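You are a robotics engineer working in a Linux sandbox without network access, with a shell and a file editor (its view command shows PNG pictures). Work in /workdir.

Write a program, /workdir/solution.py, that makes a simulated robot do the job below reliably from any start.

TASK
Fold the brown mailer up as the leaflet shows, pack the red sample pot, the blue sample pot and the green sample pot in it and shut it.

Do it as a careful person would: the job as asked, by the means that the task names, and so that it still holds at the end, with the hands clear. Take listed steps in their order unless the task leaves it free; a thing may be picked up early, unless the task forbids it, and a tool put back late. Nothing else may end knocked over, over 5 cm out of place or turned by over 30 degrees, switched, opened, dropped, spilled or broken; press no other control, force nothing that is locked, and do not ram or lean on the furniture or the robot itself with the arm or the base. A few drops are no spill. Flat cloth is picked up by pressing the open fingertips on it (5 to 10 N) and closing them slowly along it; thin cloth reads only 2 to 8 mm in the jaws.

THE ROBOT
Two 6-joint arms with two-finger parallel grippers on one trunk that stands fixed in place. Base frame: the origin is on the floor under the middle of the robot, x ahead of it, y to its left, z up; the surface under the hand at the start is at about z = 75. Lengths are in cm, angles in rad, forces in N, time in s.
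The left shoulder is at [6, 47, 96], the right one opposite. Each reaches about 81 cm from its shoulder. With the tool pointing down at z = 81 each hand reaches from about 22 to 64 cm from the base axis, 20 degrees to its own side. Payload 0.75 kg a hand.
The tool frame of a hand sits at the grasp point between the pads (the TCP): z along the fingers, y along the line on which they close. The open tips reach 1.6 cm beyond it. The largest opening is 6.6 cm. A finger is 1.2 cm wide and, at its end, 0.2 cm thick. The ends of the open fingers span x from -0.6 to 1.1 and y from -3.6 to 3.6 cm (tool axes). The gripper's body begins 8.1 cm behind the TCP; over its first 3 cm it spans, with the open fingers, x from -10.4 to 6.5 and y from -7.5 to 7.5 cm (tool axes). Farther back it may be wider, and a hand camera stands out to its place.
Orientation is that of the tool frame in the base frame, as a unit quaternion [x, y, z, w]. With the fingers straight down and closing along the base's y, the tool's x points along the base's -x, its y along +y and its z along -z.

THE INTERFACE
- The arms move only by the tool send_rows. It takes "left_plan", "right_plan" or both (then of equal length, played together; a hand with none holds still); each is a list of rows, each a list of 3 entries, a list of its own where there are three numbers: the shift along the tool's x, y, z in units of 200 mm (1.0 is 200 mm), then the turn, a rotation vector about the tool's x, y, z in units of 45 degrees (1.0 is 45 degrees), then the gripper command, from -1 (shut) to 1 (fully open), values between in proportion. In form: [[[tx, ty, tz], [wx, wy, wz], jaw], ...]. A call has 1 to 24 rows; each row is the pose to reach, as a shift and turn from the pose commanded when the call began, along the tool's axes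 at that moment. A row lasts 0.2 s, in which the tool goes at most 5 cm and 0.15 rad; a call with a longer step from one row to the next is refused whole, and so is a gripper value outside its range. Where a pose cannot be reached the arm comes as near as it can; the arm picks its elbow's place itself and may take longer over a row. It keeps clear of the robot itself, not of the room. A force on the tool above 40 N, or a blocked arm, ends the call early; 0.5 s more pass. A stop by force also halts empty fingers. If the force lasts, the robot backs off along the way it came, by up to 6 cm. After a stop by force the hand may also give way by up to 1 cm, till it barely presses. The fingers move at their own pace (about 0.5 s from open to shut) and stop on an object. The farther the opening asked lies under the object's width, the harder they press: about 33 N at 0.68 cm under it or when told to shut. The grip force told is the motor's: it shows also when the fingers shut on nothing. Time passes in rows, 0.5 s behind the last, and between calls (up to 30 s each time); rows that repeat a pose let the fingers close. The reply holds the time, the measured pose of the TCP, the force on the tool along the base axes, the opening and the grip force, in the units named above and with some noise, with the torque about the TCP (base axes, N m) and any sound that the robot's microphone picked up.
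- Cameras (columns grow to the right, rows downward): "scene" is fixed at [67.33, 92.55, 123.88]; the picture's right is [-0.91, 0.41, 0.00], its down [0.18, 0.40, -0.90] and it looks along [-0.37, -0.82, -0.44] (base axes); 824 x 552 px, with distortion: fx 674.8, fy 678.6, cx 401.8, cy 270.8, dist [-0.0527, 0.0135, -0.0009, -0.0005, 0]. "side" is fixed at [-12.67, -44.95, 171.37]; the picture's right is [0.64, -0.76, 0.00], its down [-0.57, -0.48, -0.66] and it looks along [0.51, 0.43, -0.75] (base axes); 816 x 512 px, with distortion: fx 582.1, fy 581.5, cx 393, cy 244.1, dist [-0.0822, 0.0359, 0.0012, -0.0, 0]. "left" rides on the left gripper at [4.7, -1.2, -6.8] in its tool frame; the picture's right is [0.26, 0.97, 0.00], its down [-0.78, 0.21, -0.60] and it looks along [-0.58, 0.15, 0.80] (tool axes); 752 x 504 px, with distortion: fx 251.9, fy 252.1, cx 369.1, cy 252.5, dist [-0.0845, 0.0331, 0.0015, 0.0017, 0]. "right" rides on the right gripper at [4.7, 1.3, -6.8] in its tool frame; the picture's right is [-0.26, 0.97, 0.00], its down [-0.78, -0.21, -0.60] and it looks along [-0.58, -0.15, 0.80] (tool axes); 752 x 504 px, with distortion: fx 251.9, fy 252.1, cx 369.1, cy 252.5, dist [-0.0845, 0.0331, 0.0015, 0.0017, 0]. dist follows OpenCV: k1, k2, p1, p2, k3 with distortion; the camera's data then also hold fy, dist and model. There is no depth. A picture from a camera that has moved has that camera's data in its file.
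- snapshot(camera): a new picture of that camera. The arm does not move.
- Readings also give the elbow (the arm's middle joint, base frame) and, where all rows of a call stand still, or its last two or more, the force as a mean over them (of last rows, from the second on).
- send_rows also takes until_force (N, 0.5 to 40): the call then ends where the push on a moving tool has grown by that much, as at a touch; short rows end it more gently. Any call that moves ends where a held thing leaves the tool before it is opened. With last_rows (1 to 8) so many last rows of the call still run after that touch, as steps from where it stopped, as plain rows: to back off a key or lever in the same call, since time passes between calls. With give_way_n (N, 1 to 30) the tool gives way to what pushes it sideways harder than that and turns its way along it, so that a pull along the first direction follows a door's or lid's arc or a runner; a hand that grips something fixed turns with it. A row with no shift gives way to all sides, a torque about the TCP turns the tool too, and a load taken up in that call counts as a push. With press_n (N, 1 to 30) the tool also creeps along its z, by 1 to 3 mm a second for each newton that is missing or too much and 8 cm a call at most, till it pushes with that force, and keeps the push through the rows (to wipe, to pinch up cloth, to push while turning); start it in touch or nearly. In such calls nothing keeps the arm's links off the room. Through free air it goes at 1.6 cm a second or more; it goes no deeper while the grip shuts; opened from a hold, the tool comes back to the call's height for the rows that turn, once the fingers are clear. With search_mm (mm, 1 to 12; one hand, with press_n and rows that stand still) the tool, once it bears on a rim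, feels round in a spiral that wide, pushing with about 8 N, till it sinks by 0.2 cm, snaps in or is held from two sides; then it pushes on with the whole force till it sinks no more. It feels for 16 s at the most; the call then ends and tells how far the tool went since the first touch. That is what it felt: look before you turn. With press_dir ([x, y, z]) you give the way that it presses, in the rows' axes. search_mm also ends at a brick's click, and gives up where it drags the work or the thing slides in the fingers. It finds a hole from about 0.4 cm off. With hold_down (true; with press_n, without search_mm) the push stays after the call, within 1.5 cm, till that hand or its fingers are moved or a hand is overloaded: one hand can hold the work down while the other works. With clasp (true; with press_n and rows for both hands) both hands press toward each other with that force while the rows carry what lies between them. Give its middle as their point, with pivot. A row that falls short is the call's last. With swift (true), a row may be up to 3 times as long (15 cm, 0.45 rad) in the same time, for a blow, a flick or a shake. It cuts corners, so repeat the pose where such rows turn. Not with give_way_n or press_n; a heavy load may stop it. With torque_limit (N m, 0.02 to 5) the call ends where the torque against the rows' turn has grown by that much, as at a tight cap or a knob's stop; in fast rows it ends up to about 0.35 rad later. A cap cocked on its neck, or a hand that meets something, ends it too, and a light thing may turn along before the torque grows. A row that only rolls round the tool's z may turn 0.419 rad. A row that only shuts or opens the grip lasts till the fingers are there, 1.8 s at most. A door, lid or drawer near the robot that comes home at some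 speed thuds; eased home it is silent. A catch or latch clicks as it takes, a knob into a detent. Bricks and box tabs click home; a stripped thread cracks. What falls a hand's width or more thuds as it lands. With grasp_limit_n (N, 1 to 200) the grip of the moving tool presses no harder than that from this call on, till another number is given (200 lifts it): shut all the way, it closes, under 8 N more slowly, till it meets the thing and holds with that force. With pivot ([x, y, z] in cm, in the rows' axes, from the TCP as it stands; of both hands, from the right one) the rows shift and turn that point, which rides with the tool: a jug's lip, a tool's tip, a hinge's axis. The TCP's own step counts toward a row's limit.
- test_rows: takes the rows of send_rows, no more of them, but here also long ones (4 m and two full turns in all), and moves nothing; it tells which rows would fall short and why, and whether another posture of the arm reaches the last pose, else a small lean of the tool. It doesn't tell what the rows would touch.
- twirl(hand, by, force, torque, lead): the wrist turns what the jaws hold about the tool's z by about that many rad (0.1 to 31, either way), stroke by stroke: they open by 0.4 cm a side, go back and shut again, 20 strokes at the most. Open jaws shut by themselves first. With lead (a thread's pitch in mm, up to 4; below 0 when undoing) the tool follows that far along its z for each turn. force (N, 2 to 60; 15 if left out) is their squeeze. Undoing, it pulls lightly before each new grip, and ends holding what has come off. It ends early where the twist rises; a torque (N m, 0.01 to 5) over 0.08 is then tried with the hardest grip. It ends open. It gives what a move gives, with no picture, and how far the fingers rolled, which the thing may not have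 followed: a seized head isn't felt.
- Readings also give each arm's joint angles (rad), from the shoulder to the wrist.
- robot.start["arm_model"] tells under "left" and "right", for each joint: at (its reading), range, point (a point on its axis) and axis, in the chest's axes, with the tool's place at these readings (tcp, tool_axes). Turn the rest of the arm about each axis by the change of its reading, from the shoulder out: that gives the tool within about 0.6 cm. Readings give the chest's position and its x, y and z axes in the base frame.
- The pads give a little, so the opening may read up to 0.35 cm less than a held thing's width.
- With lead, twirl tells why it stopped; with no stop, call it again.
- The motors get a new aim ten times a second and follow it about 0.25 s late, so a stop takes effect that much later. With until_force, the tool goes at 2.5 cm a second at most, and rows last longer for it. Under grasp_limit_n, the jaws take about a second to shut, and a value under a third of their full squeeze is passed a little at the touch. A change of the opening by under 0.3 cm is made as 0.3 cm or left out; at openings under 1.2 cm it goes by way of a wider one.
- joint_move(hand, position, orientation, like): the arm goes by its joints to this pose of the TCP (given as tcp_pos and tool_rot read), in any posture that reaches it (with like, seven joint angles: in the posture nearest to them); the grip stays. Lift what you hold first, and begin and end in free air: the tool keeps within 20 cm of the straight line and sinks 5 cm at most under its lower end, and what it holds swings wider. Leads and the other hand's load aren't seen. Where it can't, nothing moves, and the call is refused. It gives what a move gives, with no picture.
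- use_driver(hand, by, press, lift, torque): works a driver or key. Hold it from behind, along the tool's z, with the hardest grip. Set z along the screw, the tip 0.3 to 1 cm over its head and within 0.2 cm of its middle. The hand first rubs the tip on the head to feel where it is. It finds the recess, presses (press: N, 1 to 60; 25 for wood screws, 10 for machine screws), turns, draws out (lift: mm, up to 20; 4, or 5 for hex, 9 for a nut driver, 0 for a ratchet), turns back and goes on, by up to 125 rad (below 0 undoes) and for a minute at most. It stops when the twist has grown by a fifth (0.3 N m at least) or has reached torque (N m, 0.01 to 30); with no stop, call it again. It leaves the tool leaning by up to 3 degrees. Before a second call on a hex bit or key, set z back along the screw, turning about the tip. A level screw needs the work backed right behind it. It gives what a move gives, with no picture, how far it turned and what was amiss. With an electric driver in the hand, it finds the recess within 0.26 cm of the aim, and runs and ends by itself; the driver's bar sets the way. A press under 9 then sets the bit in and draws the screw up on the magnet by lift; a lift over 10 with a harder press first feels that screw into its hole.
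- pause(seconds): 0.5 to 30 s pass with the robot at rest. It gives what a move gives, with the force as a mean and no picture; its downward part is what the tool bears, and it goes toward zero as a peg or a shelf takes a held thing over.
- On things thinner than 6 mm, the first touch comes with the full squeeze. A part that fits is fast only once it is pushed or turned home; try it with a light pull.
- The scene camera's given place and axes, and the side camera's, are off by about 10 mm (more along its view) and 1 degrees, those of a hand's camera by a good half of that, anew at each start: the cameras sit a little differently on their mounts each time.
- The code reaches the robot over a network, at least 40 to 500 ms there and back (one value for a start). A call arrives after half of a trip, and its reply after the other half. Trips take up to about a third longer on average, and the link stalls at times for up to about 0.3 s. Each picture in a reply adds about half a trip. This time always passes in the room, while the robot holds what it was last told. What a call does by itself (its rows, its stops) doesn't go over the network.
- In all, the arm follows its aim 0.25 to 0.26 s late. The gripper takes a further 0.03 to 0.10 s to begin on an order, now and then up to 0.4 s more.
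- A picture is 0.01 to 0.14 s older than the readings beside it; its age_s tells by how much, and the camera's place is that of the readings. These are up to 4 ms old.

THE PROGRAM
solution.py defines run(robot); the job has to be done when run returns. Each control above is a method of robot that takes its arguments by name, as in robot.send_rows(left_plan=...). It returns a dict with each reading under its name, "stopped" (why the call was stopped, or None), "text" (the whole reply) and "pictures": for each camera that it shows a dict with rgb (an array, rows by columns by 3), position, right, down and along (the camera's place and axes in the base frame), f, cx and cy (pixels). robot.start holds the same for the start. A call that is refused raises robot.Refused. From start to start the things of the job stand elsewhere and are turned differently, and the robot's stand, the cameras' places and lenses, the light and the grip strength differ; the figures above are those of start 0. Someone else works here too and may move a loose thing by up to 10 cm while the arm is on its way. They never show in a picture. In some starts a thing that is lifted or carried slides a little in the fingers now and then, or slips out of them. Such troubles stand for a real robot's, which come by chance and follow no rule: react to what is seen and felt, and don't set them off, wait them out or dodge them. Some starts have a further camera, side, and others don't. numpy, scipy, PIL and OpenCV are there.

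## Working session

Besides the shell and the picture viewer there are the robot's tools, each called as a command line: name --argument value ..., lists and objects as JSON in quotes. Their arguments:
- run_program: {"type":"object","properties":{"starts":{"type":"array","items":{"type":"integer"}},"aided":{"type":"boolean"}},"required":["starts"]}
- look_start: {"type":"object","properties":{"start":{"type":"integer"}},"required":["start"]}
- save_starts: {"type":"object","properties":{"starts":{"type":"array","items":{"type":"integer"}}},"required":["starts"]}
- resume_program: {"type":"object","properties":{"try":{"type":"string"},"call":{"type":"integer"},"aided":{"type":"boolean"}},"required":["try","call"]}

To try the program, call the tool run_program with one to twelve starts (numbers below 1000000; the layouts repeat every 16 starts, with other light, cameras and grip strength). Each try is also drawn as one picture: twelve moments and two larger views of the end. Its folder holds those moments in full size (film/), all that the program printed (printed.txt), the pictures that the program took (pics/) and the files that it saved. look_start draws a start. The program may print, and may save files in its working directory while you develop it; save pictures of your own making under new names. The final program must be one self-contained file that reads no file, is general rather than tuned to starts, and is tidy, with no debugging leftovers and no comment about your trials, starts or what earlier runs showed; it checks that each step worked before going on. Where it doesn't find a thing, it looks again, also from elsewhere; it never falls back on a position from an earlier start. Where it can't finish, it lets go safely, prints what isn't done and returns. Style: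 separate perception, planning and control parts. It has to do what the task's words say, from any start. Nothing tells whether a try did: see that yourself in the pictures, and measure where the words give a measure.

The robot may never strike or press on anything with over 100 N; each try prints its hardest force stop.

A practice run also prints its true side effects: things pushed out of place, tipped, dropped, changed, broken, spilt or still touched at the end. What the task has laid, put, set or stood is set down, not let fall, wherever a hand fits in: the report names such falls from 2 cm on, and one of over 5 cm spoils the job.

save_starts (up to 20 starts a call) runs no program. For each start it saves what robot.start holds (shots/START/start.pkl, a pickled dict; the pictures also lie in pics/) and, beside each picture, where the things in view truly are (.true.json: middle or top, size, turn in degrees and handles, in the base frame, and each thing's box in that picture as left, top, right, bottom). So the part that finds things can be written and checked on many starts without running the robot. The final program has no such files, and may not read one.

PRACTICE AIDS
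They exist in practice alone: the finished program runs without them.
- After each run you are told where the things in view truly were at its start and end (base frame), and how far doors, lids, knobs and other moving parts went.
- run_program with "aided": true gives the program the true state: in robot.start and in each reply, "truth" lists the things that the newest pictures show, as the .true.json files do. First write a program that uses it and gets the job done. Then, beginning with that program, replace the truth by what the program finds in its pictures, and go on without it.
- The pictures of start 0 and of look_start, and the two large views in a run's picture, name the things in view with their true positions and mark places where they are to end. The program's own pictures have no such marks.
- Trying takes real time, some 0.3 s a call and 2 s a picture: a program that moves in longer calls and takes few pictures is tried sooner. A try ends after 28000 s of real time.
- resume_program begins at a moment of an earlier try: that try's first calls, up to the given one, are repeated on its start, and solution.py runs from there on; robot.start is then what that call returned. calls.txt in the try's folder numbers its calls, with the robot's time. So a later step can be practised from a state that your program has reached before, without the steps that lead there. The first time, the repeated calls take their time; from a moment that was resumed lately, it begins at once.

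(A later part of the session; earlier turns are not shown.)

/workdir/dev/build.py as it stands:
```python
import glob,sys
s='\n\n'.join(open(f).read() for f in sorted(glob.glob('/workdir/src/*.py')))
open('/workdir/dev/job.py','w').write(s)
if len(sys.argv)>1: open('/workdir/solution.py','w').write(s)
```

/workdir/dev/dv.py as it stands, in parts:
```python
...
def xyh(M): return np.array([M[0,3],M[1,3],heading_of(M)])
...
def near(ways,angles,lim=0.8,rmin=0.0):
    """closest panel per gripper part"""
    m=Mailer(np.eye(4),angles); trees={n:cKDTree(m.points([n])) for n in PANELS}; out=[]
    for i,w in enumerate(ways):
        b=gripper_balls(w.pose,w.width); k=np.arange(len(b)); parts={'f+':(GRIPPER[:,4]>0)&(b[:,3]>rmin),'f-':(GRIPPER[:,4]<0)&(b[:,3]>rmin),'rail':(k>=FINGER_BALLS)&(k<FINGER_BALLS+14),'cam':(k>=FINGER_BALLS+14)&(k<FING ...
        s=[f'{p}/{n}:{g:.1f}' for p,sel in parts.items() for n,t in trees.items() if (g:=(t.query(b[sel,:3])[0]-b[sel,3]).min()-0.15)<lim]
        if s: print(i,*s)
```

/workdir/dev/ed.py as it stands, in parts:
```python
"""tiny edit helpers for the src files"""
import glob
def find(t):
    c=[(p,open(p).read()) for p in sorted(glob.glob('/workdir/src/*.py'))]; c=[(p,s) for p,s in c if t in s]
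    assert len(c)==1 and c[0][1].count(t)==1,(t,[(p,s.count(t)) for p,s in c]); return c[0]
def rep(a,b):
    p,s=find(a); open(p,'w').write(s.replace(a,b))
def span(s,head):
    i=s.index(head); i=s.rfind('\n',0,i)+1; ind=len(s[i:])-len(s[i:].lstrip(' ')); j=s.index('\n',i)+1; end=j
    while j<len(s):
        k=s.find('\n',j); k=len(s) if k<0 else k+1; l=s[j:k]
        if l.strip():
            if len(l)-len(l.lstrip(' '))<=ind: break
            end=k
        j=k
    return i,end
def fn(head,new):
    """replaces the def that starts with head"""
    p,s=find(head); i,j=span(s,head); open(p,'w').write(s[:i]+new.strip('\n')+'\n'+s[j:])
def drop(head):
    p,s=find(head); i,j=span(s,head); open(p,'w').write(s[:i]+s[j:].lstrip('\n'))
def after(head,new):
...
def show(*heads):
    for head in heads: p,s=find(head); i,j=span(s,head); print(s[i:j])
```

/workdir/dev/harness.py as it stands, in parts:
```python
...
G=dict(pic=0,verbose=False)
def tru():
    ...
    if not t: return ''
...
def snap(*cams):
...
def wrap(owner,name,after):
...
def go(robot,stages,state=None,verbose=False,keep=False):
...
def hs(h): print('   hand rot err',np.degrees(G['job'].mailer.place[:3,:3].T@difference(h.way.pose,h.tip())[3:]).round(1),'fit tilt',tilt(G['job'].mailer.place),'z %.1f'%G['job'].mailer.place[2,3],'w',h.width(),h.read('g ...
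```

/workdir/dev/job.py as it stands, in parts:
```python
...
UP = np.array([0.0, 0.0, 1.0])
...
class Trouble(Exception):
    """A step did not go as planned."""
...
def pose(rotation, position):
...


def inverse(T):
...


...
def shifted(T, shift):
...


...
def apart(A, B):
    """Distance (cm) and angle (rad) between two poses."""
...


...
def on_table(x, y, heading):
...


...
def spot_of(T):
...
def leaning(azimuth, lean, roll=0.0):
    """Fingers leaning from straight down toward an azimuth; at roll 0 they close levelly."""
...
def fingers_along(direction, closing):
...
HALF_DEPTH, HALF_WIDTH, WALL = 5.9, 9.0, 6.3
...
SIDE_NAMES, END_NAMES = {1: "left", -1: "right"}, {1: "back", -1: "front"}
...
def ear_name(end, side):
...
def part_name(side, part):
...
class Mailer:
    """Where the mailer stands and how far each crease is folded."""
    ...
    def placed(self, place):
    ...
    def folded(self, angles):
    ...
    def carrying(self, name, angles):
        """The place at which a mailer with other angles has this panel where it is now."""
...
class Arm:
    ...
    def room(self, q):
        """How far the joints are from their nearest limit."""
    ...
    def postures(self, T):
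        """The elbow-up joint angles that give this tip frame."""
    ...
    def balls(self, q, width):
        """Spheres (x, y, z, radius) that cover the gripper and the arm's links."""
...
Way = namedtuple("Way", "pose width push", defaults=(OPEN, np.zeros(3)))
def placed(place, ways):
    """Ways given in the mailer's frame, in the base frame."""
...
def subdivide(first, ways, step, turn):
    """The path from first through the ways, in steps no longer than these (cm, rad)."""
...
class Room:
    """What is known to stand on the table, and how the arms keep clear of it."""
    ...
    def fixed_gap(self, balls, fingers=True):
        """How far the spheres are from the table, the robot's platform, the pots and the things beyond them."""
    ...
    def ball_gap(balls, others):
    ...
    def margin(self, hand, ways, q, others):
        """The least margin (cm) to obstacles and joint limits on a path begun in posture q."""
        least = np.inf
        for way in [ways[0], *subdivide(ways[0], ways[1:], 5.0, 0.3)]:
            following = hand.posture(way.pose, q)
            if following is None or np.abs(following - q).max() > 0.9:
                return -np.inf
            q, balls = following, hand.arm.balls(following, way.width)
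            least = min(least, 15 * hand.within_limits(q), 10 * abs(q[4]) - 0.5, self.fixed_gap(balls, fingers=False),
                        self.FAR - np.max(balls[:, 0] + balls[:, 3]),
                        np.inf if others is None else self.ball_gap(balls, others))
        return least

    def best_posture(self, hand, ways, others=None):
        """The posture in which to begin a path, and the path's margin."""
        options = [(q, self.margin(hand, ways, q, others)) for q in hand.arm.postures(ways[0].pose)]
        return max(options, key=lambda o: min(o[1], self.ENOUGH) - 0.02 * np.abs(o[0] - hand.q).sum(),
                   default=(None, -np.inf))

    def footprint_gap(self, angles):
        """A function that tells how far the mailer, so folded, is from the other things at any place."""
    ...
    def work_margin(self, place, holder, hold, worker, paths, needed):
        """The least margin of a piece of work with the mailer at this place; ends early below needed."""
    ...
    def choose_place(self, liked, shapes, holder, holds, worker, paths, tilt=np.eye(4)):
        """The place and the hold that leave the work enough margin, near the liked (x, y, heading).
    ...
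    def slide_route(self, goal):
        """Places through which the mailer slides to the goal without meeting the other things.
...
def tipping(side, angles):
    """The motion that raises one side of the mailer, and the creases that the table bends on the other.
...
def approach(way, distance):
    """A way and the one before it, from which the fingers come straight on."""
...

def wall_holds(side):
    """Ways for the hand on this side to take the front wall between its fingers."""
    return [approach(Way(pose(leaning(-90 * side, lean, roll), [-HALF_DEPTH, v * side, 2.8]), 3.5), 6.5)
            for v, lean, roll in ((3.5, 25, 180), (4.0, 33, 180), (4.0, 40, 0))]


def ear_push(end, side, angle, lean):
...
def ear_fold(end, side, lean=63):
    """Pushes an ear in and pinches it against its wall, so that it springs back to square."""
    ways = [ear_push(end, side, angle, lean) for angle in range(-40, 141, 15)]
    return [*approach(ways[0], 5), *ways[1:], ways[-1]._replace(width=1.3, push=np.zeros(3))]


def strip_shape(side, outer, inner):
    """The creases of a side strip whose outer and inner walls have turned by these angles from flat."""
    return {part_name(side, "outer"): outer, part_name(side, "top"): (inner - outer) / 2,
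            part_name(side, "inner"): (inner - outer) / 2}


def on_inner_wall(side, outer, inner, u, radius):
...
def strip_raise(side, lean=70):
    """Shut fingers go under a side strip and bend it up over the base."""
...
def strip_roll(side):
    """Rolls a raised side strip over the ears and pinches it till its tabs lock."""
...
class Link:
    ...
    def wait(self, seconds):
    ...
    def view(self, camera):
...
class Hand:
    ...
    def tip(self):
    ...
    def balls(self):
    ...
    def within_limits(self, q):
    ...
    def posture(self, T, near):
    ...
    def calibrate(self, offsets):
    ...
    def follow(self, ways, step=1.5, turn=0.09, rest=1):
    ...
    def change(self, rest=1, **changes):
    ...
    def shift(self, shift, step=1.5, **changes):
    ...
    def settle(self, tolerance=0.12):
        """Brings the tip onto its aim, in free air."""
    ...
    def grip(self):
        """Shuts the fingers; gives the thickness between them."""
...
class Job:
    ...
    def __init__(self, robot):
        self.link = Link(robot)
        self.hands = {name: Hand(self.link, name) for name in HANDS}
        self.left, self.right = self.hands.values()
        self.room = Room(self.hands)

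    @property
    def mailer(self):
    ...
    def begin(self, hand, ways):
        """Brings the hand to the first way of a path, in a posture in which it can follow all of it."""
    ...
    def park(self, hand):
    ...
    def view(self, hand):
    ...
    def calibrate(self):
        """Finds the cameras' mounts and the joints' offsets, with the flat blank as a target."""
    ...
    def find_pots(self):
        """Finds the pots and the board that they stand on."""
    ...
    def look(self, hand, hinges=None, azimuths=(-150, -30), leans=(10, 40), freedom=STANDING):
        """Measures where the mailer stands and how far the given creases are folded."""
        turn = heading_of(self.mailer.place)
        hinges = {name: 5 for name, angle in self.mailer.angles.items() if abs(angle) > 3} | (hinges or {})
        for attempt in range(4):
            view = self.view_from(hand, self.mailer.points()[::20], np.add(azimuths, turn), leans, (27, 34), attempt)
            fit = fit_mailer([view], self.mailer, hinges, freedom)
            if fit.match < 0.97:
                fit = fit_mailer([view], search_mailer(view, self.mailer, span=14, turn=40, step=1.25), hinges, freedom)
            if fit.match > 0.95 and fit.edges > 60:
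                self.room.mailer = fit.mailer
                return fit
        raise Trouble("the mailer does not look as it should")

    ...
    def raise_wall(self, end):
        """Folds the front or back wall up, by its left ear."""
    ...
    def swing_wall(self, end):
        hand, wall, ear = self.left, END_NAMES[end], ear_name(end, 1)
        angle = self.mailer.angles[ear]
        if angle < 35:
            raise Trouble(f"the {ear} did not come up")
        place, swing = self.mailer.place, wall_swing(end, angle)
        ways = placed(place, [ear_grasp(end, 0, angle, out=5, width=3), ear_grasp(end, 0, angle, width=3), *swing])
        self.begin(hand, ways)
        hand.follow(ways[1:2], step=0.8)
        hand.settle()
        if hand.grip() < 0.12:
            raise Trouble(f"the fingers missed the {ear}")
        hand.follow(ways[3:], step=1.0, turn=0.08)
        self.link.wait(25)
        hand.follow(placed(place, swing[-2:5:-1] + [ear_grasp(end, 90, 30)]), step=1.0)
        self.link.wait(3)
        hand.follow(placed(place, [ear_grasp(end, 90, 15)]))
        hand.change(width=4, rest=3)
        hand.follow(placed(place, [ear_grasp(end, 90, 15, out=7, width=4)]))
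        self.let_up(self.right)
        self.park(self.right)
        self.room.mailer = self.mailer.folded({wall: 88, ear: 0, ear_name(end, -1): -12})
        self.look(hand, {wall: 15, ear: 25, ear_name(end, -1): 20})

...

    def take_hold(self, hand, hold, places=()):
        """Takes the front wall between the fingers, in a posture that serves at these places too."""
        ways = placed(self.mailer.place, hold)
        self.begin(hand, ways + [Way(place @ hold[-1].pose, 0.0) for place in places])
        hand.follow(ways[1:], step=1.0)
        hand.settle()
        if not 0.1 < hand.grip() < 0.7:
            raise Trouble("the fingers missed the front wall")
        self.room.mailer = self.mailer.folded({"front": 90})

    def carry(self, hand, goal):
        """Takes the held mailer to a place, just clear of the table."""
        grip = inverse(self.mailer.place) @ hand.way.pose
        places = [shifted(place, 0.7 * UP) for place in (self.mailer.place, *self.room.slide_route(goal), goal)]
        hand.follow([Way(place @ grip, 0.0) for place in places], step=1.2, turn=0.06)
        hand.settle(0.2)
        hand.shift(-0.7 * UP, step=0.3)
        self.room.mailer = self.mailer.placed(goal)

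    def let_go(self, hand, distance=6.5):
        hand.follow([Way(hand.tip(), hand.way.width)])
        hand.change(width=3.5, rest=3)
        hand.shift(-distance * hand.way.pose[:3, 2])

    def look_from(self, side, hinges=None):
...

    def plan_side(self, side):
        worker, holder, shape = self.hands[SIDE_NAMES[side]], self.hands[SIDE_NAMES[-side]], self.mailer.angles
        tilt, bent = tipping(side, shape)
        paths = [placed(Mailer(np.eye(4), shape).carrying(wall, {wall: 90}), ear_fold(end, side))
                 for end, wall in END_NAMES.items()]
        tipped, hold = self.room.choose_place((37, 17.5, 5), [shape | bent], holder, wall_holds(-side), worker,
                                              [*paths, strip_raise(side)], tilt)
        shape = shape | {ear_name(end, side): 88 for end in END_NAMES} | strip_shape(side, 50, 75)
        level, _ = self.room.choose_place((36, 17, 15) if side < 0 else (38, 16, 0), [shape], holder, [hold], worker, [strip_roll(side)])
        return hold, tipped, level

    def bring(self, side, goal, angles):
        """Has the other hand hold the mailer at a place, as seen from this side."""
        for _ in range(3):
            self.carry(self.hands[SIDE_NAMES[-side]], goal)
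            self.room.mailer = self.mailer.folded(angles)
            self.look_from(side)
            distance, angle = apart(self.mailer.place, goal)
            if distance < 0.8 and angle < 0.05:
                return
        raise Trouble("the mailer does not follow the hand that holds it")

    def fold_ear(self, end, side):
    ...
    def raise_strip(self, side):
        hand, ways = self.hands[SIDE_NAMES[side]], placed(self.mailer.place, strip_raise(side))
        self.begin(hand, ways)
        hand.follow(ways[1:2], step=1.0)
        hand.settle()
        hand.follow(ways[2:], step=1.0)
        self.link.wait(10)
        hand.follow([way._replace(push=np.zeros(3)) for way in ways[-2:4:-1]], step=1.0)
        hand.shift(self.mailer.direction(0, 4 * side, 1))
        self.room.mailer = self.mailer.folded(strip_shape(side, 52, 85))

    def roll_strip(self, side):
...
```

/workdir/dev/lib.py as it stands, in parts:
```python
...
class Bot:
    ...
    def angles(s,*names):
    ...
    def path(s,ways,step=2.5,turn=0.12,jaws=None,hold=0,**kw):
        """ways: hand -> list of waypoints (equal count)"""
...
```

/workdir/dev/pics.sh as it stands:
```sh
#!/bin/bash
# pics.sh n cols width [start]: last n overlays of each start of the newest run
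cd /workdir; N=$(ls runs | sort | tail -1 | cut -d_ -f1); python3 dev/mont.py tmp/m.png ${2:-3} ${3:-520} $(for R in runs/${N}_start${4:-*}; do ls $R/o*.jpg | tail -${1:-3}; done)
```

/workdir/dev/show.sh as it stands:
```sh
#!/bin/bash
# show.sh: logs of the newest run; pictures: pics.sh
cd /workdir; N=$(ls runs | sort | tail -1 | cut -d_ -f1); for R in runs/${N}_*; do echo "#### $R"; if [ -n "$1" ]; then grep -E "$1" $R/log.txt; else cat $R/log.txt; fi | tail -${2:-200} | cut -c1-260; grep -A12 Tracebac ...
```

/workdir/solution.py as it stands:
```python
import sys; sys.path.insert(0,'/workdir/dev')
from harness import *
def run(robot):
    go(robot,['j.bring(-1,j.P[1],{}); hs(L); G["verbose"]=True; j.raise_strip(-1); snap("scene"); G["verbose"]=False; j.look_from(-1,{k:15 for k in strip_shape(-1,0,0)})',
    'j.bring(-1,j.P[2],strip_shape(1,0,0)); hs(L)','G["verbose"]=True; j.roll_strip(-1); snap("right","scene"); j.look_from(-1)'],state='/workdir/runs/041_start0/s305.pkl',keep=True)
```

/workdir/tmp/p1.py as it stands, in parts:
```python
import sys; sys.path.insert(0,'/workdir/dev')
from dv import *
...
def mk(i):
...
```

```bash
cd /workdir; cat > tmp/e1.py <<'EOF'
import sys; sys.path.insert(0,'/workdir/dev')
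from ed import *
fn('def wall_holds(side):','''
def wall_holds(side):
    """Ways for the hand on this side to take the front wall, near the line about which the mailer balances."""
    return [approach(Way(pose(leaning(-90 * side, lean, roll), [-HALF_DEPTH, v, 3.6]), 3.5), 6.0)
            for v, lean, roll in ((0.8, 40, 180), (0.8, 35, 0), (0.8 + 2 * side, 35, 180))]
''')
rep("10 * abs(q[4]) - 0.5,","7 * abs(q[4]) - 0.5,")
rep('''        return max(options, key=lambda o: min(o[1], self.ENOUGH) - 0.02 * np.abs(o[0] - hand.q).sum(),
                   default=(None, -np.inf))''','''
        def merit(option):
            q, margin = option
            return min(margin, self.ENOUGH) - 0.02 * np.abs(q - hand.q).sum() - 0.3 * max(abs(q[3]), abs(q[5]), 2.1)
        return max(options, key=merit, default=(None, -np.inf))''')
rep('''        grip = inverse(self.mailer.place) @ hand.way.pose
''','''        grip = inverse(self.mailer.place) @ hand.way.pose
        grip[:3, :3] = fingers_along(grip[:3, 2] * [0, 1, 1], grip[:3, 1] * [1, 0, 0])
''')
rep("hinges = {name: 5 for name, angle in self.mailer.angles.items() if abs(angle) > 3} | (hinges or {})","hinges = {\"back\": 5} | (hinges or {})")
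rep("if distance < 0.8 and angle < 0.05:","if distance < 1.0 and angle < 0.08:")
rep("ways[-1]._replace(width=1.3, push","ways[-1]._replace(width=1.5, push")
rep('''        self.room.mailer = self.mailer.folded({"front": 90})
''','')
rep("self.mailer.folded(strip_shape(side, 52, 85))","self.mailer.folded(strip_shape(side, 53, 80))")
fn('def strip_shape(side, outer, inner):','''
def strip_shape(side, outer, inner):
    """The creases of a side strip whose outer and inner walls have turned by these angles from flat."""
    top = min(0.8 * (inner - outer), 90)
    return {part_name(side, "outer"): outer, part_name(side, "top"): top, part_name(side, "inner"): inner - outer - top}
''')
EOF
python3 tmp/e1.py && python3 dev/build.py; cat > tmp/p4.py <<'EOF'
from p1 import *
from multiprocessing import Pool
W={'back':85,'front':85}
def ears(side,a): return {ear_name(e,side):a for e in (1,-1)}
def one(i):
    j=mk(i); s=f'{i}'; A=W|ears(-1,-14); j.room.mailer=Mailer(on_table(43,28,-17),A)
    for side in (-1,1):
        worker,holder=j.hands[SIDE_NAMES[side]],j.hands[SIDE_NAMES[-side]]
        t0=time.time()
        try:
            hold,g,g2=j.plan_side(side); paths=[ear_fold(1,side),ear_fold(-1,side),strip_raise(side)]
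            s+=f' | {xyh(g).round(0)} {np.degrees(np.arccos(-hold[0].pose[2,2])):.0f} v{hold[1].pose[1,3]:.1f} {j.room.work_margin(g,holder,hold,worker,paths,0):.1f}'
            s+=f' {xyh(g2).round(0)} {j.room.work_margin(g2,holder,hold,worker,[strip_roll(side)],0):.1f} {time.time()-t0:.0f}s'
            j.room.mailer=Mailer(g2,A|ears(side,88)|strip_shape(side,90,270))
        except Trouble as e: s+=f' {e} {time.time()-t0:.0f}s'
    return s
print(*Pool(8).map(one,(0,1,2,4,6,8,10,11)),sep='\n')
for side in (-1,1):
  for h in wall_holds(-side): near(h,W|(strip_shape(-1,90,270)|ears(-1,90) if side>0 else {}),rmin=0.6); print('-')
EOF
cd tmp; nproc; OMP_NUM_THREADS=1 python3 p4.py
```

```text
2
0 no room to work on the mailer 43s no room to work on the mailer 1s
1 | [37. 18.  5.] 40 v0.8 1.8 [36. 17. 15.] 1.5 0s no room to work on the mailer 23s
2 | [39. 16.  5.] 40 v0.8 1.8 [36. 17. 15.] 1.5 4s no room to work on the mailer 16s
4 | [37. 18.  5.] 40 v0.8 1.5 [36. 17. 15.] 1.5 0s no room to work on the mailer 22s
6 | [37. 19. -2.] 40 v0.8 1.6 [36. 17. 15.] 1.5 5s no room to work on the mailer 20s
8 no room to work on the mailer 37s no room to work on the mailer 1s
10 | [37. 18.  5.] 40 v0.8 1.8 [36. 17. 15.] 1.5 1s no room to work on the mailer 18s
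11 | [37. 18.  5.] 40 v0.8 2.5 [36. 17. 15.] 1.5 1s no room to work on the mailer 22s
-
-
-
-
1 cam/front:0.6 cam/right outer:0.8 cam/right top:0.4 cam/right inner:0.5
-
-
```

```bash
cd /workdir; cat >> dev/dv.py <<'EOF'
def why(room,hand,ways,others=None):
    """components of a path's margin, for each posture"""
    for q in hand.arm.postures(ways[0].pose):
        c=np.full(5,99.); q0=q; msg=''
        for i,way in enumerate([ways[0],*subdivide(ways[0],ways[1:],5.0,0.3)]):
            f=hand.posture(way.pose,q)
            if f is None or np.abs(f-q).max()>0.9: msg=f'breaks at {i}: {q} -> {hand.arm.postures(way.pose)}'; break
            q=f; b=hand.arm.balls(q,way.width)
            c=np.minimum(c,[15*hand.within_limits(q),7*abs(q[4])-0.5,room.fixed_gap(b,False),room.FAR-(b[:,0]+b[:,3]).max(),99 if others is None else room.ball_gap(b,others)])
        print('  ',hand.name,q0.round(1),'lim/sing/fixed/far/other',c.round(1),msg[:150])
EOF
cat > tmp/p5.py <<'EOF'
from p1 import *
W={'back':85,'front':85}
def ears(side,a): return {ear_name(e,side):a for e in (1,-1)}
j=mk(1); A=W|ears(-1,88)|strip_shape(-1,90,270); L,R=j.left,j.right
P=on_table(38,16,0)@tipping(1,A)[0]; print(j.room.footprint_gap(A)(P))
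for h in wall_holds(-1): why(j.room,R,placed(P,h))
for p in (ear_fold(1,1),ear_fold(-1,1),strip_raise(1)): why(j.room,L,placed(P,p))
j=mk(0); A=W|ears(-1,-14); L,R=j.left,j.right
for spot in ((35,24,-9),(37,17.5,5)):
  P=on_table(*spot)@tipping(-1,A)[0]; print(j.room.footprint_gap(A)(P))
  for h in wall_holds(1)[:1]: why(j.room,L,placed(P,h))
  for p in (ear_fold(1,-1),ear_fold(-1,-1),strip_raise(-1)): why(j.room,R,placed(P,p))
EOF
cd tmp; python3 p5.py
```

```text
13.40148961597599
   right [1.  0.7 1.5 1.4 0.5 1.4] lim/sing/fixed/far/other [ 4.8  2.5  5.2 27.2 99. ] 
   right [ 1.   0.7  1.5 -1.8 -0.5 -1.7] lim/sing/fixed/far/other [ 4.8  2.5  5.2 27.2 99. ] 
   right [ 1.   0.7  1.4  1.   0.5 -1.3] lim/sing/fixed/far/other [ 4.7  2.8  5.9 27.2 99. ] 
   right [ 1.   0.7  1.4 -2.1 -0.5  1.8] lim/sing/fixed/far/other [ 4.7  2.8  5.9 27.2 99. ] 
   right [1.  0.7 1.5 1.1 0.5 1.6] lim/sing/fixed/far/other [ 5.4  2.6  5.5 27.2 99. ] 
   right [ 1.   0.7  1.5 -2.  -0.5 -1.5] lim/sing/fixed/far/other [ 5.4  2.6  5.5 27.2 99. ] 
   left [ 0.   0.5  1.8  1.   1.1 -2.2] lim/sing/fixed/far/other [10.1  5.8  7.2 12.3 99. ] 
   left [ 0.   0.5  1.8 -2.1 -1.1  1. ] lim/sing/fixed/far/other [10.1  5.8  7.2 12.3 99. ] 
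   left [ 0.   0.1  2.5  1.2  1.  -2.5] lim/sing/fixed/far/other [ 6.5  5.2  4.1 26.  99. ] 
   left [ 0.   0.1  2.5 -2.  -1.   0.7] lim/sing/fixed/far/other [ 8.4  5.2  4.1 26.  99. ] 
   left [-0.4  0.5  2.2  1.   1.2 -2.7] lim/sing/fixed/far/other [ 4.8  6.   3.5 22.8 99. ] 
   left [-0.4  0.5  2.2 -2.1 -1.2  0.4] lim/sing/fixed/far/other [ 9.6  6.   3.5 22.8 99. ] Traceback (most recent call last):
  File "/workdir/tmp/p5.py", line 10, in <module>
    P=on_table(*spot)@tipping(-1,A)[0]; print(j.room.footprint_gap(A)(P))
                      ~~~~~~~^^^^^^
  File "/workdir/dev/job.py", line 1037, in tipping
    if angles[part_name(-side, "outer")] > 45:
       ~~~~~~^^^^^^^^^^^^^^^^^^^^^^^^^^^
KeyError: 'left outer'
```

```bash
cd /workdir; cat > tmp/p5.py <<'EOF'
from p1 import *
W=Mailer(np.eye(4),{'back':85,'front':85}).angles
def ears(side,a): return {ear_name(e,side):a for e in (1,-1)}
j=mk(1); A=W|ears(-1,88)|strip_shape(-1,90,270); L,R=j.left,j.right
P=on_table(38,16,0); print(j.room.footprint_gap(A)(P))
for h in wall_holds(-1):
    why(j.room,R,placed(P,h)); q=R.arm.postures(P@h[-1].pose)[0]
    why(j.room,L,placed(P,strip_roll(1)),R.arm.balls(q,3.5))
j=mk(0); A=W|ears(-1,-14); L,R=j.left,j.right
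for spot in ((35,24,-9),):
  P=on_table(*spot)@tipping(-1,A)[0]; print(j.room.footprint_gap(A)(P))
  for h in wall_holds(1)[:1]: why(j.room,L,placed(P,h)); o=L.arm.balls(L.arm.postures(P@h[-1].pose)[0],3.5)
  for p in (ear_fold(1,-1),ear_fold(-1,-1),strip_raise(-1)): why(j.room,R,placed(P,p),o)
EOF
cd tmp; python3 p5.py
```

```text
13.40148961597599
   right [1.1 0.8 1.2 0.6 0.6 2.2] lim/sing/fixed/far/other [ 3.2  3.5  5.3 27.2 99. ] 
   right [ 1.1  0.8  1.2 -2.5 -0.6 -1. ] lim/sing/fixed/far/other [ 3.2  3.5  5.3 27.2 99. ] 
   left [ 0.5 -0.1  2.5 -0.6  0.4  1. ] lim/sing/fixed/far/other [ 9.7  1.8  6.1 26.1 -0.1] 
   left [ 0.5 -0.1  2.5  2.5 -0.4 -2.1] lim/sing/fixed/far/other [ 8.   1.8  6.1 26.1 -0.1] 
   right [ 1.1  0.9  1.   0.4  0.7 -0.7] lim/sing/fixed/far/other [ 2.2  4.6  5.7 27.2 99. ] 
   right [ 1.1  0.9  1.  -2.7 -0.7  2.4] lim/sing/fixed/far/other [ 2.2  4.6  5.7 27.2 99. ] 
   left [ 0.5 -0.1  2.5 -0.6  0.4  1. ] lim/sing/fixed/far/other [ 9.7  1.8  6.1 26.1 -1.4] 
   left [ 0.5 -0.1  2.5  2.5 -0.4 -2.1] lim/sing/fixed/far/other [ 8.   1.8  6.1 26.1 -1.4] 
   right [1.1 0.8 1.2 0.5 0.7 2.3] lim/sing/fixed/far/other [ 3.8  4.1  5.6 27.2 99. ] 
   right [ 1.1  0.8  1.2 -2.7 -0.7 -0.8] lim/sing/fixed/far/other [ 3.8  4.1  5.6 27.2 99. ] 
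   left [ 0.5 -0.1  2.5 -0.6  0.4  1. ] lim/sing/fixed/far/other [ 9.7  1.8  6.1 26.1  1. ] 
   left [ 0.5 -0.1  2.5  2.5 -0.4 -2.1] lim/sing/fixed/far/other [ 8.   1.8  6.1 26.1  1. ] 
4.642561363384952
   left [-0.1  0.2  2.4  1.   1.1  0.6] lim/sing/fixed/far/other [10.1  6.5  4.8 27.6 99. ] 
   left [-0.1  0.2  2.4 -2.1 -1.1 -2.6] lim/sing/fixed/far/other [ 5.4  6.5  4.8 27.6 99. ] 
   right [ 0.9  0.7  1.3  0.9  0.5 -1.2] lim/sing/fixed/far/other [ 2.6  2.6  4.1 18.2 10.3] 
   right [ 0.9  0.7  1.3 -2.2 -0.5  1.9] lim/sing/fixed/far/other [ 2.6  2.6  4.1 18.2 10.3] 
   right [ 1.2  0.6  1.6  1.   0.2 -1.1] lim/sing/fixed/far/other [ 4.6  0.7  1.5 31.1  7.3] 
   right [ 1.2  0.6  1.6 -2.1 -0.2  2. ] lim/sing/fixed/far/other [ 4.6  0.7  1.5 31.1  7.3] 
   right [ 1.   0.5  2.1  2.3  0.5 -2.6] lim/sing/fixed/far/other [ 4.1  1.6  1.7 27.5  7.1] 
   right [ 1.   0.5  2.1 -0.8 -0.5  0.5] lim/sing/fixed/far/other [ 4.1  1.6  1.7 27.5  7.1] 
```

```bash
cd /workdir; cat > tmp/e1.py <<'EOF'
import sys; sys.path.insert(0,'/workdir/dev')
from ed import *
fn('def wall_holds(side):','''
def wall_hold(side, v, lean, roll):
    """The hand on this side takes the front wall between its fingers."""
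    return approach(Way(pose(leaning(-90 * side, lean, roll), [-HALF_DEPTH, v, 3.5]), 3.5), 5.5)


def balanced_holds(side, tilt):
    """Holds near the line about which the mailer balances, taken before it is tipped."""
    holds = [wall_hold(side, 0.8, 40, 180), wall_hold(side, 0.8, 35, 0)]
    return [placed(inverse(tilt), hold) + hold[-1:] for hold in holds]


def aside_holds(side):
    """Holds that leave the other side of the mailer free."""
    return [wall_hold(side, v * side, lean, 180) for v, lean in ((3, 35), (3, 42), (4, 24), (5.3, 10))]
''')
drop('    def plan_side(self, side):')
fn('    def take_hold(self, hand, hold, places=()):','''
    def take_hold(self, hand, hold, goal):
        """Takes the front wall between the fingers, in a posture that serves at the goal too."""
        ways = placed(self.mailer.place, hold)
        self.begin(hand, [*ways, Way(goal @ hold[-1].pose, 0.0)])
        hand.follow(ways[1:], step=1.0)
        hand.settle()
        self.holder = hand
        if not 0.1 < hand.grip() < 0.7:
            raise Trouble("the fingers missed the front wall")
''')
fn('    def carry(self, hand, goal):','''
    def carry(self, goal):
        """Takes the held mailer to a place, just clear of the table."""
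        hand = self.holder
        grip = inverse(self.mailer.place) @ hand.way.pose
        grip[:3, :3] = fingers_along(grip[:3, 2] * [0, 1, 1], grip[:3, 1] * [1, 0, 0])
        places = [shifted(place, 0.7 * UP) for place in (self.mailer.place, *self.room.slide_route(goal), goal)]
        hand.follow([Way(place @ grip, 0.0) for place in places], step=1.2, turn=0.06)
        hand.settle(0.2)
        hand.shift(-0.8 * UP, step=0.3)
        self.room.mailer = self.mailer.placed(goal)
''')
fn('    def let_go(self, hand, distance=6.5):','''
    def let_go(self, hand, distance=6.0):
        hand.follow([Way(hand.tip(), hand.way.width)])
        hand.change(width=3.5, rest=3)
        hand.shift(-distance * hand.way.pose[:3, 2])
        if hand is self.holder:
            self.holder = None
''')
fn('    def bring(self, side, goal, angles):','''
    def hold_at(self, side, hold, goal, bent=None):
        """Has the other hand hold the mailer at a place for work on this side."""
        hand, worker = self.hands[SIDE_NAMES[-side]], self.hands[SIDE_NAMES[side]]
        if self.holder or self.room.best_posture(hand, placed(self.mailer.place, hold))[1] < 0.3:
            spot = on_table(*spot_of(goal))
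            if not self.holder:
                self.take_hold(worker, wall_hold(side, 0.8, 40, 180), spot)
            self.carry(spot)
            self.let_go(self.holder)
        self.park(worker)
        self.take_hold(hand, hold, goal)
        for _ in range(3):
            self.carry(goal)
            self.room.mailer = self.mailer.folded(bent or {})
            self.look_from(side)
            distance, angle = apart(self.mailer.place, goal)
            if distance < 1.0 and angle < 0.08:
                return
        raise Trouble("the mailer does not follow the hand that holds it")

    def tip_up(self, side):
        worker, holder, shape = self.hands[SIDE_NAMES[side]], self.hands[SIDE_NAMES[-side]], self.mailer.angles
        tilt, bent = tipping(side, shape)
        paths = [placed(Mailer(np.eye(4), shape).carrying(wall, {wall: 90}), ear_fold(end, side))
                 for end, wall in END_NAMES.items()]
        place, hold = self.room.choose_place((37, 17, 0), [shape | bent], holder, balanced_holds(-side, tilt), worker,
                                             [*paths, strip_raise(side)], tilt)
        self.hold_at(side, placed(tilt, hold[:-1]), place, bent)

    def set_level(self, side):
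        worker, holder = self.hands[SIDE_NAMES[side]], self.hands[SIDE_NAMES[-side]]
        flat = strip_shape(-side, 0, 0) if side < 0 else {}
        place, hold = self.room.choose_place((36, 17, 15) if side < 0 else (38, 16, 0), [self.mailer.angles | flat],
                                             holder, aside_holds(-side), worker, [strip_roll(side)])
        self.hold_at(side, hold, place, flat)
''')
rep("        self.room = Room(self.hands)\n","        self.room, self.holder = Room(self.hands), None\n")
rep('''        self.link.wait(25)
''','''        self.link.wait(25)
        self.link.view("scene")
''')
EOF
python3 tmp/e1.py && python3 dev/build.py; cat > tmp/p4.py <<'EOF'
from p1 import *
from multiprocessing import Pool
W={'back':85,'front':85}
def ears(side,a): return {ear_name(e,side):a for e in (1,-1)}
def one(i):
    j=mk(i); s=[f'{i}']; A=W|ears(-1,-14); j.room.mailer=Mailer(on_table(43,28,-17),A)
    cp=j.room.choose_place
    def spy(liked,shapes,holder,holds,worker,paths,*a):
        t0=time.time(); g,hold=cp(liked,shapes,holder,holds,worker,paths,*a)
        s.append(f'| {xyh(g).round(0)} {np.degrees(np.arccos(-hold[-1].pose[2,2])):.0f} {j.room.work_margin(g,holder,hold,worker,paths,0):.1f} {time.time()-t0:.0f}s'); j.room.mailer=j.mailer.placed(g); return g,hold
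    j.room.choose_place=spy; j.hold_at=lambda *a:None
    for side in (-1,1):
        try:
            j.tip_up(side); j.room.mailer=j.mailer.folded(ears(side,88)|strip_shape(side,53,80)); j.set_level(side); j.room.mailer=j.mailer.folded(strip_shape(side,90,270))
        except Trouble as e: s.append(str(e))
    return ' '.join(s)
print(*Pool(2).map(one,(0,1,2,6,8,10)),sep='\n')
EOF
cd tmp; OMP_NUM_THREADS=1 python3 p4.py
```

```text
0 | [33. 23.  0.] 35 1.2 13s | [36. 17. 15.] 35 1.7 0s | [37. 17.  7.] 35 1.4 1s | [37. 17.  7.] 35 2.5 0s
1 | [39. 17.  0.] 40 1.6 0s | [36. 17. 15.] 35 1.7 0s | [35. 11.  0.] 40 1.5 1s | [35. 11.  0.] 35 2.6 0s
2 | [33. 17.  0.] 35 1.5 3s | [36. 17. 15.] 35 1.7 0s | [37. 17.  7.] 35 1.4 1s | [37. 17.  7.] 35 2.5 0s
6 | [35. 17.  0.] 40 1.7 0s | [36. 17. 15.] 35 1.7 0s | [39. 11.  7.] 35 2.3 1s | [39. 11.  7.] 35 2.7 0s
8 | [33. 22.  0.] 35 1.3 12s | [36. 17.  8.] 35 1.5 1s | [36. 17.  8.] 35 1.3 0s | [36. 17.  8.] 35 2.7 0s
10 | [39. 17.  0.] 40 2.0 0s | [36. 17. 15.] 35 1.7 0s | [39. 14. 14.] 35 1.4 1s | [39. 14. 14.] 35 2.7 0s
```

```bash
cd /workdir; cat > solution.py <<'EOF'
import sys; sys.path.insert(0,'/workdir/dev')
from harness import *
S=['j.calibrate(); j.find_pots(); j.park(R)','j.raise_wall(1)','j.raise_wall(-1)']
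for s in (-1,1): S+=[f'j.tip_up({s}); hs(j.holder)',f'j.fold_ear(1,{s}); j.fold_ear(-1,{s}); j.look_from({s}); hs(j.holder)',f'j.raise_strip({s}); j.look_from({s},{{part_name({s},"outer"):15,part_name({s},"top"):15}})',f'j.set_level({s})',f'G["verbose"]=True; j.roll_strip({s}); G["verbose"]=False; snap("scene"); j.look_from({s})']
def run(robot):
    go(robot,S,keep=True)
EOF
cat >> dev/harness.py <<'EOF'
wrap(job.Link,'view',lambda r,l,c: print('   scene:',tru()) if c=='scene' and sys._getframe(2).f_code.co_name=='swing_wall' else None)
EOF
```

```text
(no output)
```

run_program --starts '[0,4,9]' --aided true

```text
start 0: the program ran to its end; ended at 50 s after 40 calls; force stops 0; side effects: none; picture: runs/043_start0/film.png
truly, at the start (base frame, cm): brown mailer middle [29.0, 29.6, 75.1], turned -120.0 degrees; red sample pot middle [24.1, -0.9, 77.2], turned -91.0 degrees; brown mailer inside top [29.3, 29.4, 75.3], turned -120.0 degrees; blue sample pot middle [31.6, -1.0, 77.2], turned -91.0 degrees; green sample pot middle [39.1, -1.2, 77.2], turned -91.0 degrees; sample board middle [31.6, -1.0, 75.2], turned -91.0 degrees; brown mailer left outer wall middle [35.2, 40.4, 75.1], turned to -0.0 degrees (shut 90.0, open 0.0); brown mailer right lid wing middle [39.3, 11.4, 75.1], turned to 0.0 degrees (shut 90.0, open 0.0); brown mailer left wall top middle [36.9, 43.4, 75.1], turned to 0.0 degrees (shut 90.0, open 0.0); brown mailer left back ear middle [42.5, 35.2, 75.1], turned to 0.0 degrees (shut 90.0, open 0.0); brown mailer left inner wall middle [38.6, 46.4, 75.1], turned to 0.0 degrees (shut 90.0, open 0.0); brown mailer left front ear middle [27.0, 44.1, 75.1], turned to -0.0 degrees (shut 90.0, open 0.0); brown mailer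 back wall middle [36.8, 25.0, 75.1], turned to -0.0 degrees (shut 90.0, open 0.0); brown mailer right back ear middle [30.9, 15.0, 75.1], turned to 0.0 degrees (shut 90.0, open 0.0); brown mailer front wall middle [21.1, 34.0, 75.1], turned to 0.0 degrees (shut 90.0, open 0.0); old toothbrush middle [43.0, -21.0, 75.8], turned -86.0 degrees
truly, at the end (base frame, cm): brown mailer middle [29.0, 29.6, 75.1], turned -120.0 degrees; red sample pot middle [24.1, -0.9, 77.2], turned -91.0 degrees; brown mailer inside top [29.3, 29.4, 75.3], turned -120.0 degrees; blue sample pot middle [31.6, -1.0, 77.2], turned -91.0 degrees; green sample pot middle [39.1, -1.2, 77.2], turned -91.0 degrees; brown mailer left front ear middle [27.0, 44.1, 75.1], turned to -0.0 degrees (shut 90.0, open 0.0); brown mailer left outer wall middle [35.2, 40.4, 75.1], turned to -0.0 degrees (shut 90.0, open 0.0); brown mailer front wall middle [21.1, 34.0, 75.1], turned to 0.0 degrees (shut 90.0, open 0.0); spray bottle trigger middle [43.1, -35.7, 97.5], turned to -0.0 degrees (shut 0.0, open 20.0); brown mailer left wall top middle [36.9, 43.4, 75.1], turned to 0.0 degrees (shut 90.0, open 0.0); brown mailer left inner wall middle [38.6, 46.4, 75.1], turned to 0.0 degrees (shut 90.0, open 0.0); brown mailer left back ear middle [42.5, 35.2, 75.1], turned to 0.0 degrees (shut 90.0, open 0.0); brown mailer back wall middle [36.8, 25.0, 75.1], turned to -0.0 degrees (shut 90.0, open 0.0); brown mailer right front ear middle [15.4, 23.9, 75.1], turned to -0.0 degrees (shut 90.0, open 0.0); brown mailer right outer wall middle [22.7, 18.7, 75.1], turned to -0.0 degrees (shut 90.0, open 0.0); spray bottle middle [46.5, -37.0, 88.5], turned -20.0 degrees
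truly, parts that move: brown mailer left outer wall turns from 90 (shut) to 0 (open) degrees: -0 at the start, -0 to -0 on the way, -0 at the end; brown mailer right lid wing turns from 90 (shut) to 0 (open) degrees: 0 at the start, 0 to 0 on the way, 0 at the end; brown mailer left wall top turns from 90 (shut) to 0 (open) degrees: 0 at the start, 0 to 0 on the way, 0 at the end; brown mailer left back ear turns from 90 (shut) to 0 (open) degrees: 0 at the start, 0 to 0 on the way, 0 at the end; brown mailer left inner wall turns from 90 (shut) to 0 (open) degrees: 0 at the start, 0 to 0 on the way, 0 at the end; brown mailer left front ear turns from 90 (shut) to 0 (open) degrees: -0 at the start, -0 to -0 on the way, -0 at the end; brown mailer back wall turns from 90 (shut) to 0 (open) degrees: -0 at the start, -0 to -0 on the way, -0 at the end; brown mailer right back ear turns from 90 (shut) to 0 (open) degrees: 0 at the start, 0 to 0 on the way, 0 at the end

start 4: the program ran to its end; ended at 62 s after 41 calls; force stops 0; side effects: none; picture: runs/043_start4/film.png
truly, at the start (base frame, cm): brown mailer middle [30.0, 18.4, 75.1], turned -25.0 degrees; red sample pot middle [44.7, -11.2, 77.2], turned -45.0 degrees; brown mailer inside top [30.1, 18.7, 75.3], turned -25.0 degrees; blue sample pot middle [50.0, -5.8, 77.2], turned -45.0 degrees; green sample pot middle [55.2, -0.5, 77.2], turned -45.0 degrees; brown mailer right front ear middle [36.7, 5.3, 75.1], turned to -0.0 degrees (shut 90.0, open 0.0); sample board middle [50.0, -5.8, 75.2], turned -45.0 degrees; brown mailer back wall middle [33.8, 26.6, 75.1], turned to -0.0 degrees (shut 90.0, open 0.0); blue cold water paddle middle [49.6, 49.3, 95.0], turned to -0.0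 degrees (shut 0.0, open 20.0); brown mailer front wall middle [26.1, 10.2, 75.1], turned to 0.0 degrees (shut 90.0, open 0.0); brown mailer right back ear middle [44.3, 21.5, 75.1], turned to 0.0 degrees (shut 90.0, open 0.0); brown mailer right outer wall middle [41.3, 13.0, 75.1], turned to -0.0 degrees (shut 90.0, open 0.0); brown mailer lid middle [37.6, 34.6, 75.1], turned to -0.0 degrees (shut 90.0, open 0.0); brown mailer right wall top middle [44.4, 11.5, 75.1], turned to 0.0 degrees (shut 90.0, open 0.0); brown mailer right inner wall middle [47.5, 10.1, 75.1], turned to 0.0 degrees (shut 90.0, open 0.0); brown mailer right lid wing middle [47.2, 30.2, 75.1], turned to 0.0 degrees (shut 90.0, open 0.0)
truly, at the end (base frame, cm): brown mailer middle [30.0, 18.4, 75.1], turned -25.0 degrees; red sample pot middle [44.7, -11.2, 77.2], turned -45.0 degrees; brown mailer inside top [30.1, 18.7, 75.3], turned -25.0 degrees; blue sample pot middle [50.0, -5.8, 77.2], turned -45.0 degrees; green sample pot middle [55.2, -0.5, 77.2], turned -45.0 degrees; brown mailer left lid wing middle [28.1, 39.2, 75.1], turned to 0.0 degrees (shut 90.0, open 0.0); brown mailer left back ear middle [23.3, 31.4, 75.1], turned to 0.0 degrees (shut 90.0, open 0.0); brown mailer lid middle [37.6, 34.6, 75.1], turned to -0.0 degrees (shut 90.0, open 0.0); brown mailer back wall middle [33.8, 26.6, 75.1], turned to -0.0 degrees (shut 90.0, open 0.0); brown mailer left outer wall middle [18.7, 23.7, 75.1], turned to -0.0 degrees (shut 90.0, open 0.0); brown mailer left wall top middle [15.5, 25.2, 75.1], turned to 0.0 degrees (shut 90.0, open 0.0); brown mailer tuck flap middle [41.3, 42.3, 75.1], turned to -0.0 degrees (shut 90.0, open 0.0); red hot water paddle middle [42.6, 56.9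, 95.0], turned to -0.0 degrees (shut 0.0, open 20.0); blue cold water paddle middle [49.6, 49.3, 95.0], turned to -0.0 degrees (shut 0.0, open 20.0); brown mailer right lid wing middle [47.2, 30.2, 75.1], turned to 0.0 degrees (shut 90.0, open 0.0); brown mailer left front ear middle [15.7, 15.3, 75.1], turned to -0.0 degrees (shut 90.0, open 0.0)
truly, parts that move: brown mailer right front ear turns from 90 (shut) to 0 (open) degrees: -0 at the start, -0 to -0 on the way, -0 at the end; brown mailer back wall turns from 90 (shut) to 0 (open) degrees: -0 at the start, -0 to -0 on the way, -0 at the end; blue cold water paddle turns from 0 (shut) to 20 (open) degrees: -0 at the start, -0 to -0 on the way, -0 at the end; brown mailer front wall turns from 90 (shut) to 0 (open) degrees: 0 at the start, 0 to 0 on the way, 0 at the end; brown mailer right back ear turns from 90 (shut) to 0 (open) degrees: 0 at the start, 0 to 0 on the way, 0 at the end; brown mailer right outer wall turns from 90 (shut) to 0 (open) degrees: -0 at the start, -0 to -0 on the way, -0 at the end; brown mailer lid turns from 90 (shut) to 0 (open) degrees: -0 at the start, -0 to -0 on the way, -0 at the end; brown mailer right wall top turns from 90 (shut) to 0 (open) degrees: 0 at the start, 0 to 0 on the way, 0 at the end

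start 9: the program ran to its end; ended at 441 s after 219 calls; force stops 0; side effects: mailer front is still touched; picture: runs/043_start9/film.png
truly, at the start (base frame, cm): brown mailer middle [32.8, 16.7, 75.1], turned -61.0 degrees; red sample pot middle [28.0, -11.3, 77.2], turned -93.0 degrees; brown mailer inside top [33.1, 16.9, 75.3], turned -61.0 degrees; blue sample pot middle [35.5, -11.8, 77.2], turned -93.0 degrees; green sample pot middle [43.0, -12.2, 77.2], turned -93.0 degrees; brown mailer front wall middle [24.9, 12.2, 75.1], turned to 0.0 degrees (shut 90.0, open 0.0); brown mailer back wall middle [40.7, 21.1, 75.1], turned to -0.0 degrees (shut 90.0, open 0.0); brown mailer left outer wall middle [26.7, 27.6, 75.1], turned to -0.0 degrees (shut 90.0, open 0.0); sample board middle [35.5, -11.8, 75.2], turned -93.0 degrees; brown mailer left front ear middle [19.3, 22.4, 75.1], turned to -0.0 degrees (shut 90.0, open 0.0); brown mailer right outer wall middle [38.9, 5.8, 75.1], turned to -0.0 degrees (shut 90.0, open 0.0); brown mailer left back ear middle [34.9, 31.2, 75.1], turned to 0.0 degrees (shut 90.0, open 0.0); brown mailer left wall top middle [25.0, 30.6, 75.1], turned to 0.0 degrees (shut 90.0, open 0.0); brown mailer right front ear middle [30.7, 2.2, 75.1], turned to -0.0 degrees (shut 90.0, open 0.0); brown mailer right back ear middle [46.2, 10.9, 75.1], turned to 0.0 degrees (shut 90.0, open 0.0); brown mailer right wall top middle [40.6, 2.7, 75.1], turned to 0.0 degrees (shut 90.0, open 0.0)
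truly, at the end (base frame, cm): brown mailer middle [34.6, 14.2, 78.5], turned -90.0 degrees; red sample pot middle [28.0, -11.3, 77.2], turned -93.0 degrees; brown mailer inside top [35.0, 14.3, 78.6], turned -90.0 degrees; blue sample pot middle [35.5, -11.8, 77.2], turned -93.0 degrees; green sample pot middle [43.0, -12.2, 77.2], turned -93.0 degrees; brown mailer front wall middle [28.7, 14.9, 81.6], turned to 89.4 degrees (shut 90.0, open 0.0); brown mailer left front ear middle [28.9, 26.2, 78.9], turned to 5.3 degrees (shut 90.0, open 0.0); brown mailer left outer wall middle [34.6, 26.4, 75.8], turned to 2.5 degrees (shut 90.0, open 0.0); brown mailer back wall middle [41.7, 14.9, 81.3], turned to 68.4 degrees (shut 90.0, open 0.0); brown mailer right front ear middle [27.9, 3.7, 84.1], turned to -17.1 degrees (shut 90.0, open 0.0); brown mailer left wall top middle [34.6, 29.9, 75.2], turned to 5.6 degrees (shut 90.0, open 0.0); brown mailer left back ear middle [41.4, 26.2, 78.6], turned to 5.4 degrees (shut 90.0, open 0.0); brown mailer right outer wall middle [34.6, 2.0, 81.2], turned to -0.5 degrees (shut 90.0, open 0.0); brown mailer left inner wall middle [34.6, 33.3, 75.2], turned to 4.8 degrees (shut 90.0, open 0.0); brown mailer right back ear middle [42.2, 3.5, 83.5], turned to -14.5 degrees (shut 90.0, open 0.0); brown mailer right wall top middle [34.6, -1.4, 82.0], turned to -0.1 degrees (shut 90.0, open 0.0)
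truly, parts that move: brown mailer front wall turns from 90 (shut) to 0 (open) degrees: 0 at the start, 0 to 149.6 on the way, 89.4 at the end; brown mailer back wall turns from 90 (shut) to 0 (open) degrees: -0 at the start, -0.1 to 91.4 on the way, 68.4 at the end; brown mailer left outer wall turns from 90 (shut) to 0 (open) degrees: -0 at the start, -0 to 2.9 on the way, 2.5 at the end; brown mailer left front ear turns from 90 (shut) to 0 (open) degrees: -0 at the start, -31.6 to 98.1 on the way, 5.3 at the end; brown mailer right outer wall turns from 90 (shut) to 0 (open) degrees: -0 at the start, -7.8 to 1 on the way, -0.5 at the end; brown mailer left back ear turns from 90 (shut) to 0 (open) degrees: 0 at the start, -29.3 to 104.5 on the way, 5.4 at the end; brown mailer left wall top turns from 90 (shut) to 0 (open) degrees: 0 at the start, 0 to 5.6 on the way, 5.6 at the end; brown mailer right front ear turns from 90 (shut) to 0 (open) degrees: -0 at the start, -33.6 to 1.1 on the way, -17.1 at the end
```

```bash
cd /workdir; dev/show.sh 'FAIL|==|scene:|place|pinch|click|rot err' | cut -c1-200
```

```text
#### runs/043_start0
FAILED j.calibrate(); j.find_pots(); j.park(R) Refusal('joint_move was refused: it found no way there; nothing moved') ['calibrate:1393', 'shoot_blank:1408', 'travel:1340', 'jump:1245', 'jump:1245', '
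#### runs/043_start4
FAILED j.calibrate(); j.find_pots(); j.park(R) Refusal('joint_move was refused: it found no way there; nothing moved') ['calibrate:1393', 'shoot_blank:1408', 'travel:1340', 'jump:1245', 'jump:1245', '
#### runs/043_start9
== j.calibrate(); j.find_pots(); j.park(R) done: call 48 t=73 cpu=4
  place [39. 19.  0.]
   scene: TRUE [38.2, 18.4] 4.0 tilt2 back=78 lbe=-27 lw=27 lo=2 rbe=-32 rw=-12 ro=-6 rt=2 ri=3
== j.raise_wall(1) done: call 116 t=233 cpu=5
  place [ 41.   17.5 -17. ]
   scene: TRUE [40.3, 16.9] -16.0 tilt2 front=150 back=75 lid=-33 lbe=6 lfe=-28 lw=13 lo=2 rbe=-16 rfe=-34 ro=-6 rt=2 ri=3
== j.raise_wall(-1) done: call 199 t=412 cpu=7
  place [35.  14.4  0. ]
   hand rot err [ 0.  -0.3 -0.1] fit tilt [ -1.4 -13. ] z 78.1 w 0.17 32.6
== j.tip_up(-1); hs(j.holder) done: call 218 t=440 cpu=2
FAILED j.fold_ear(1,-1); j.fold_ear(-1,-1); j.look_from(-1); hs(j.holder) Trouble('the right arm has no room for its path') ['fold_ear:1612', 'begin:1346']
```

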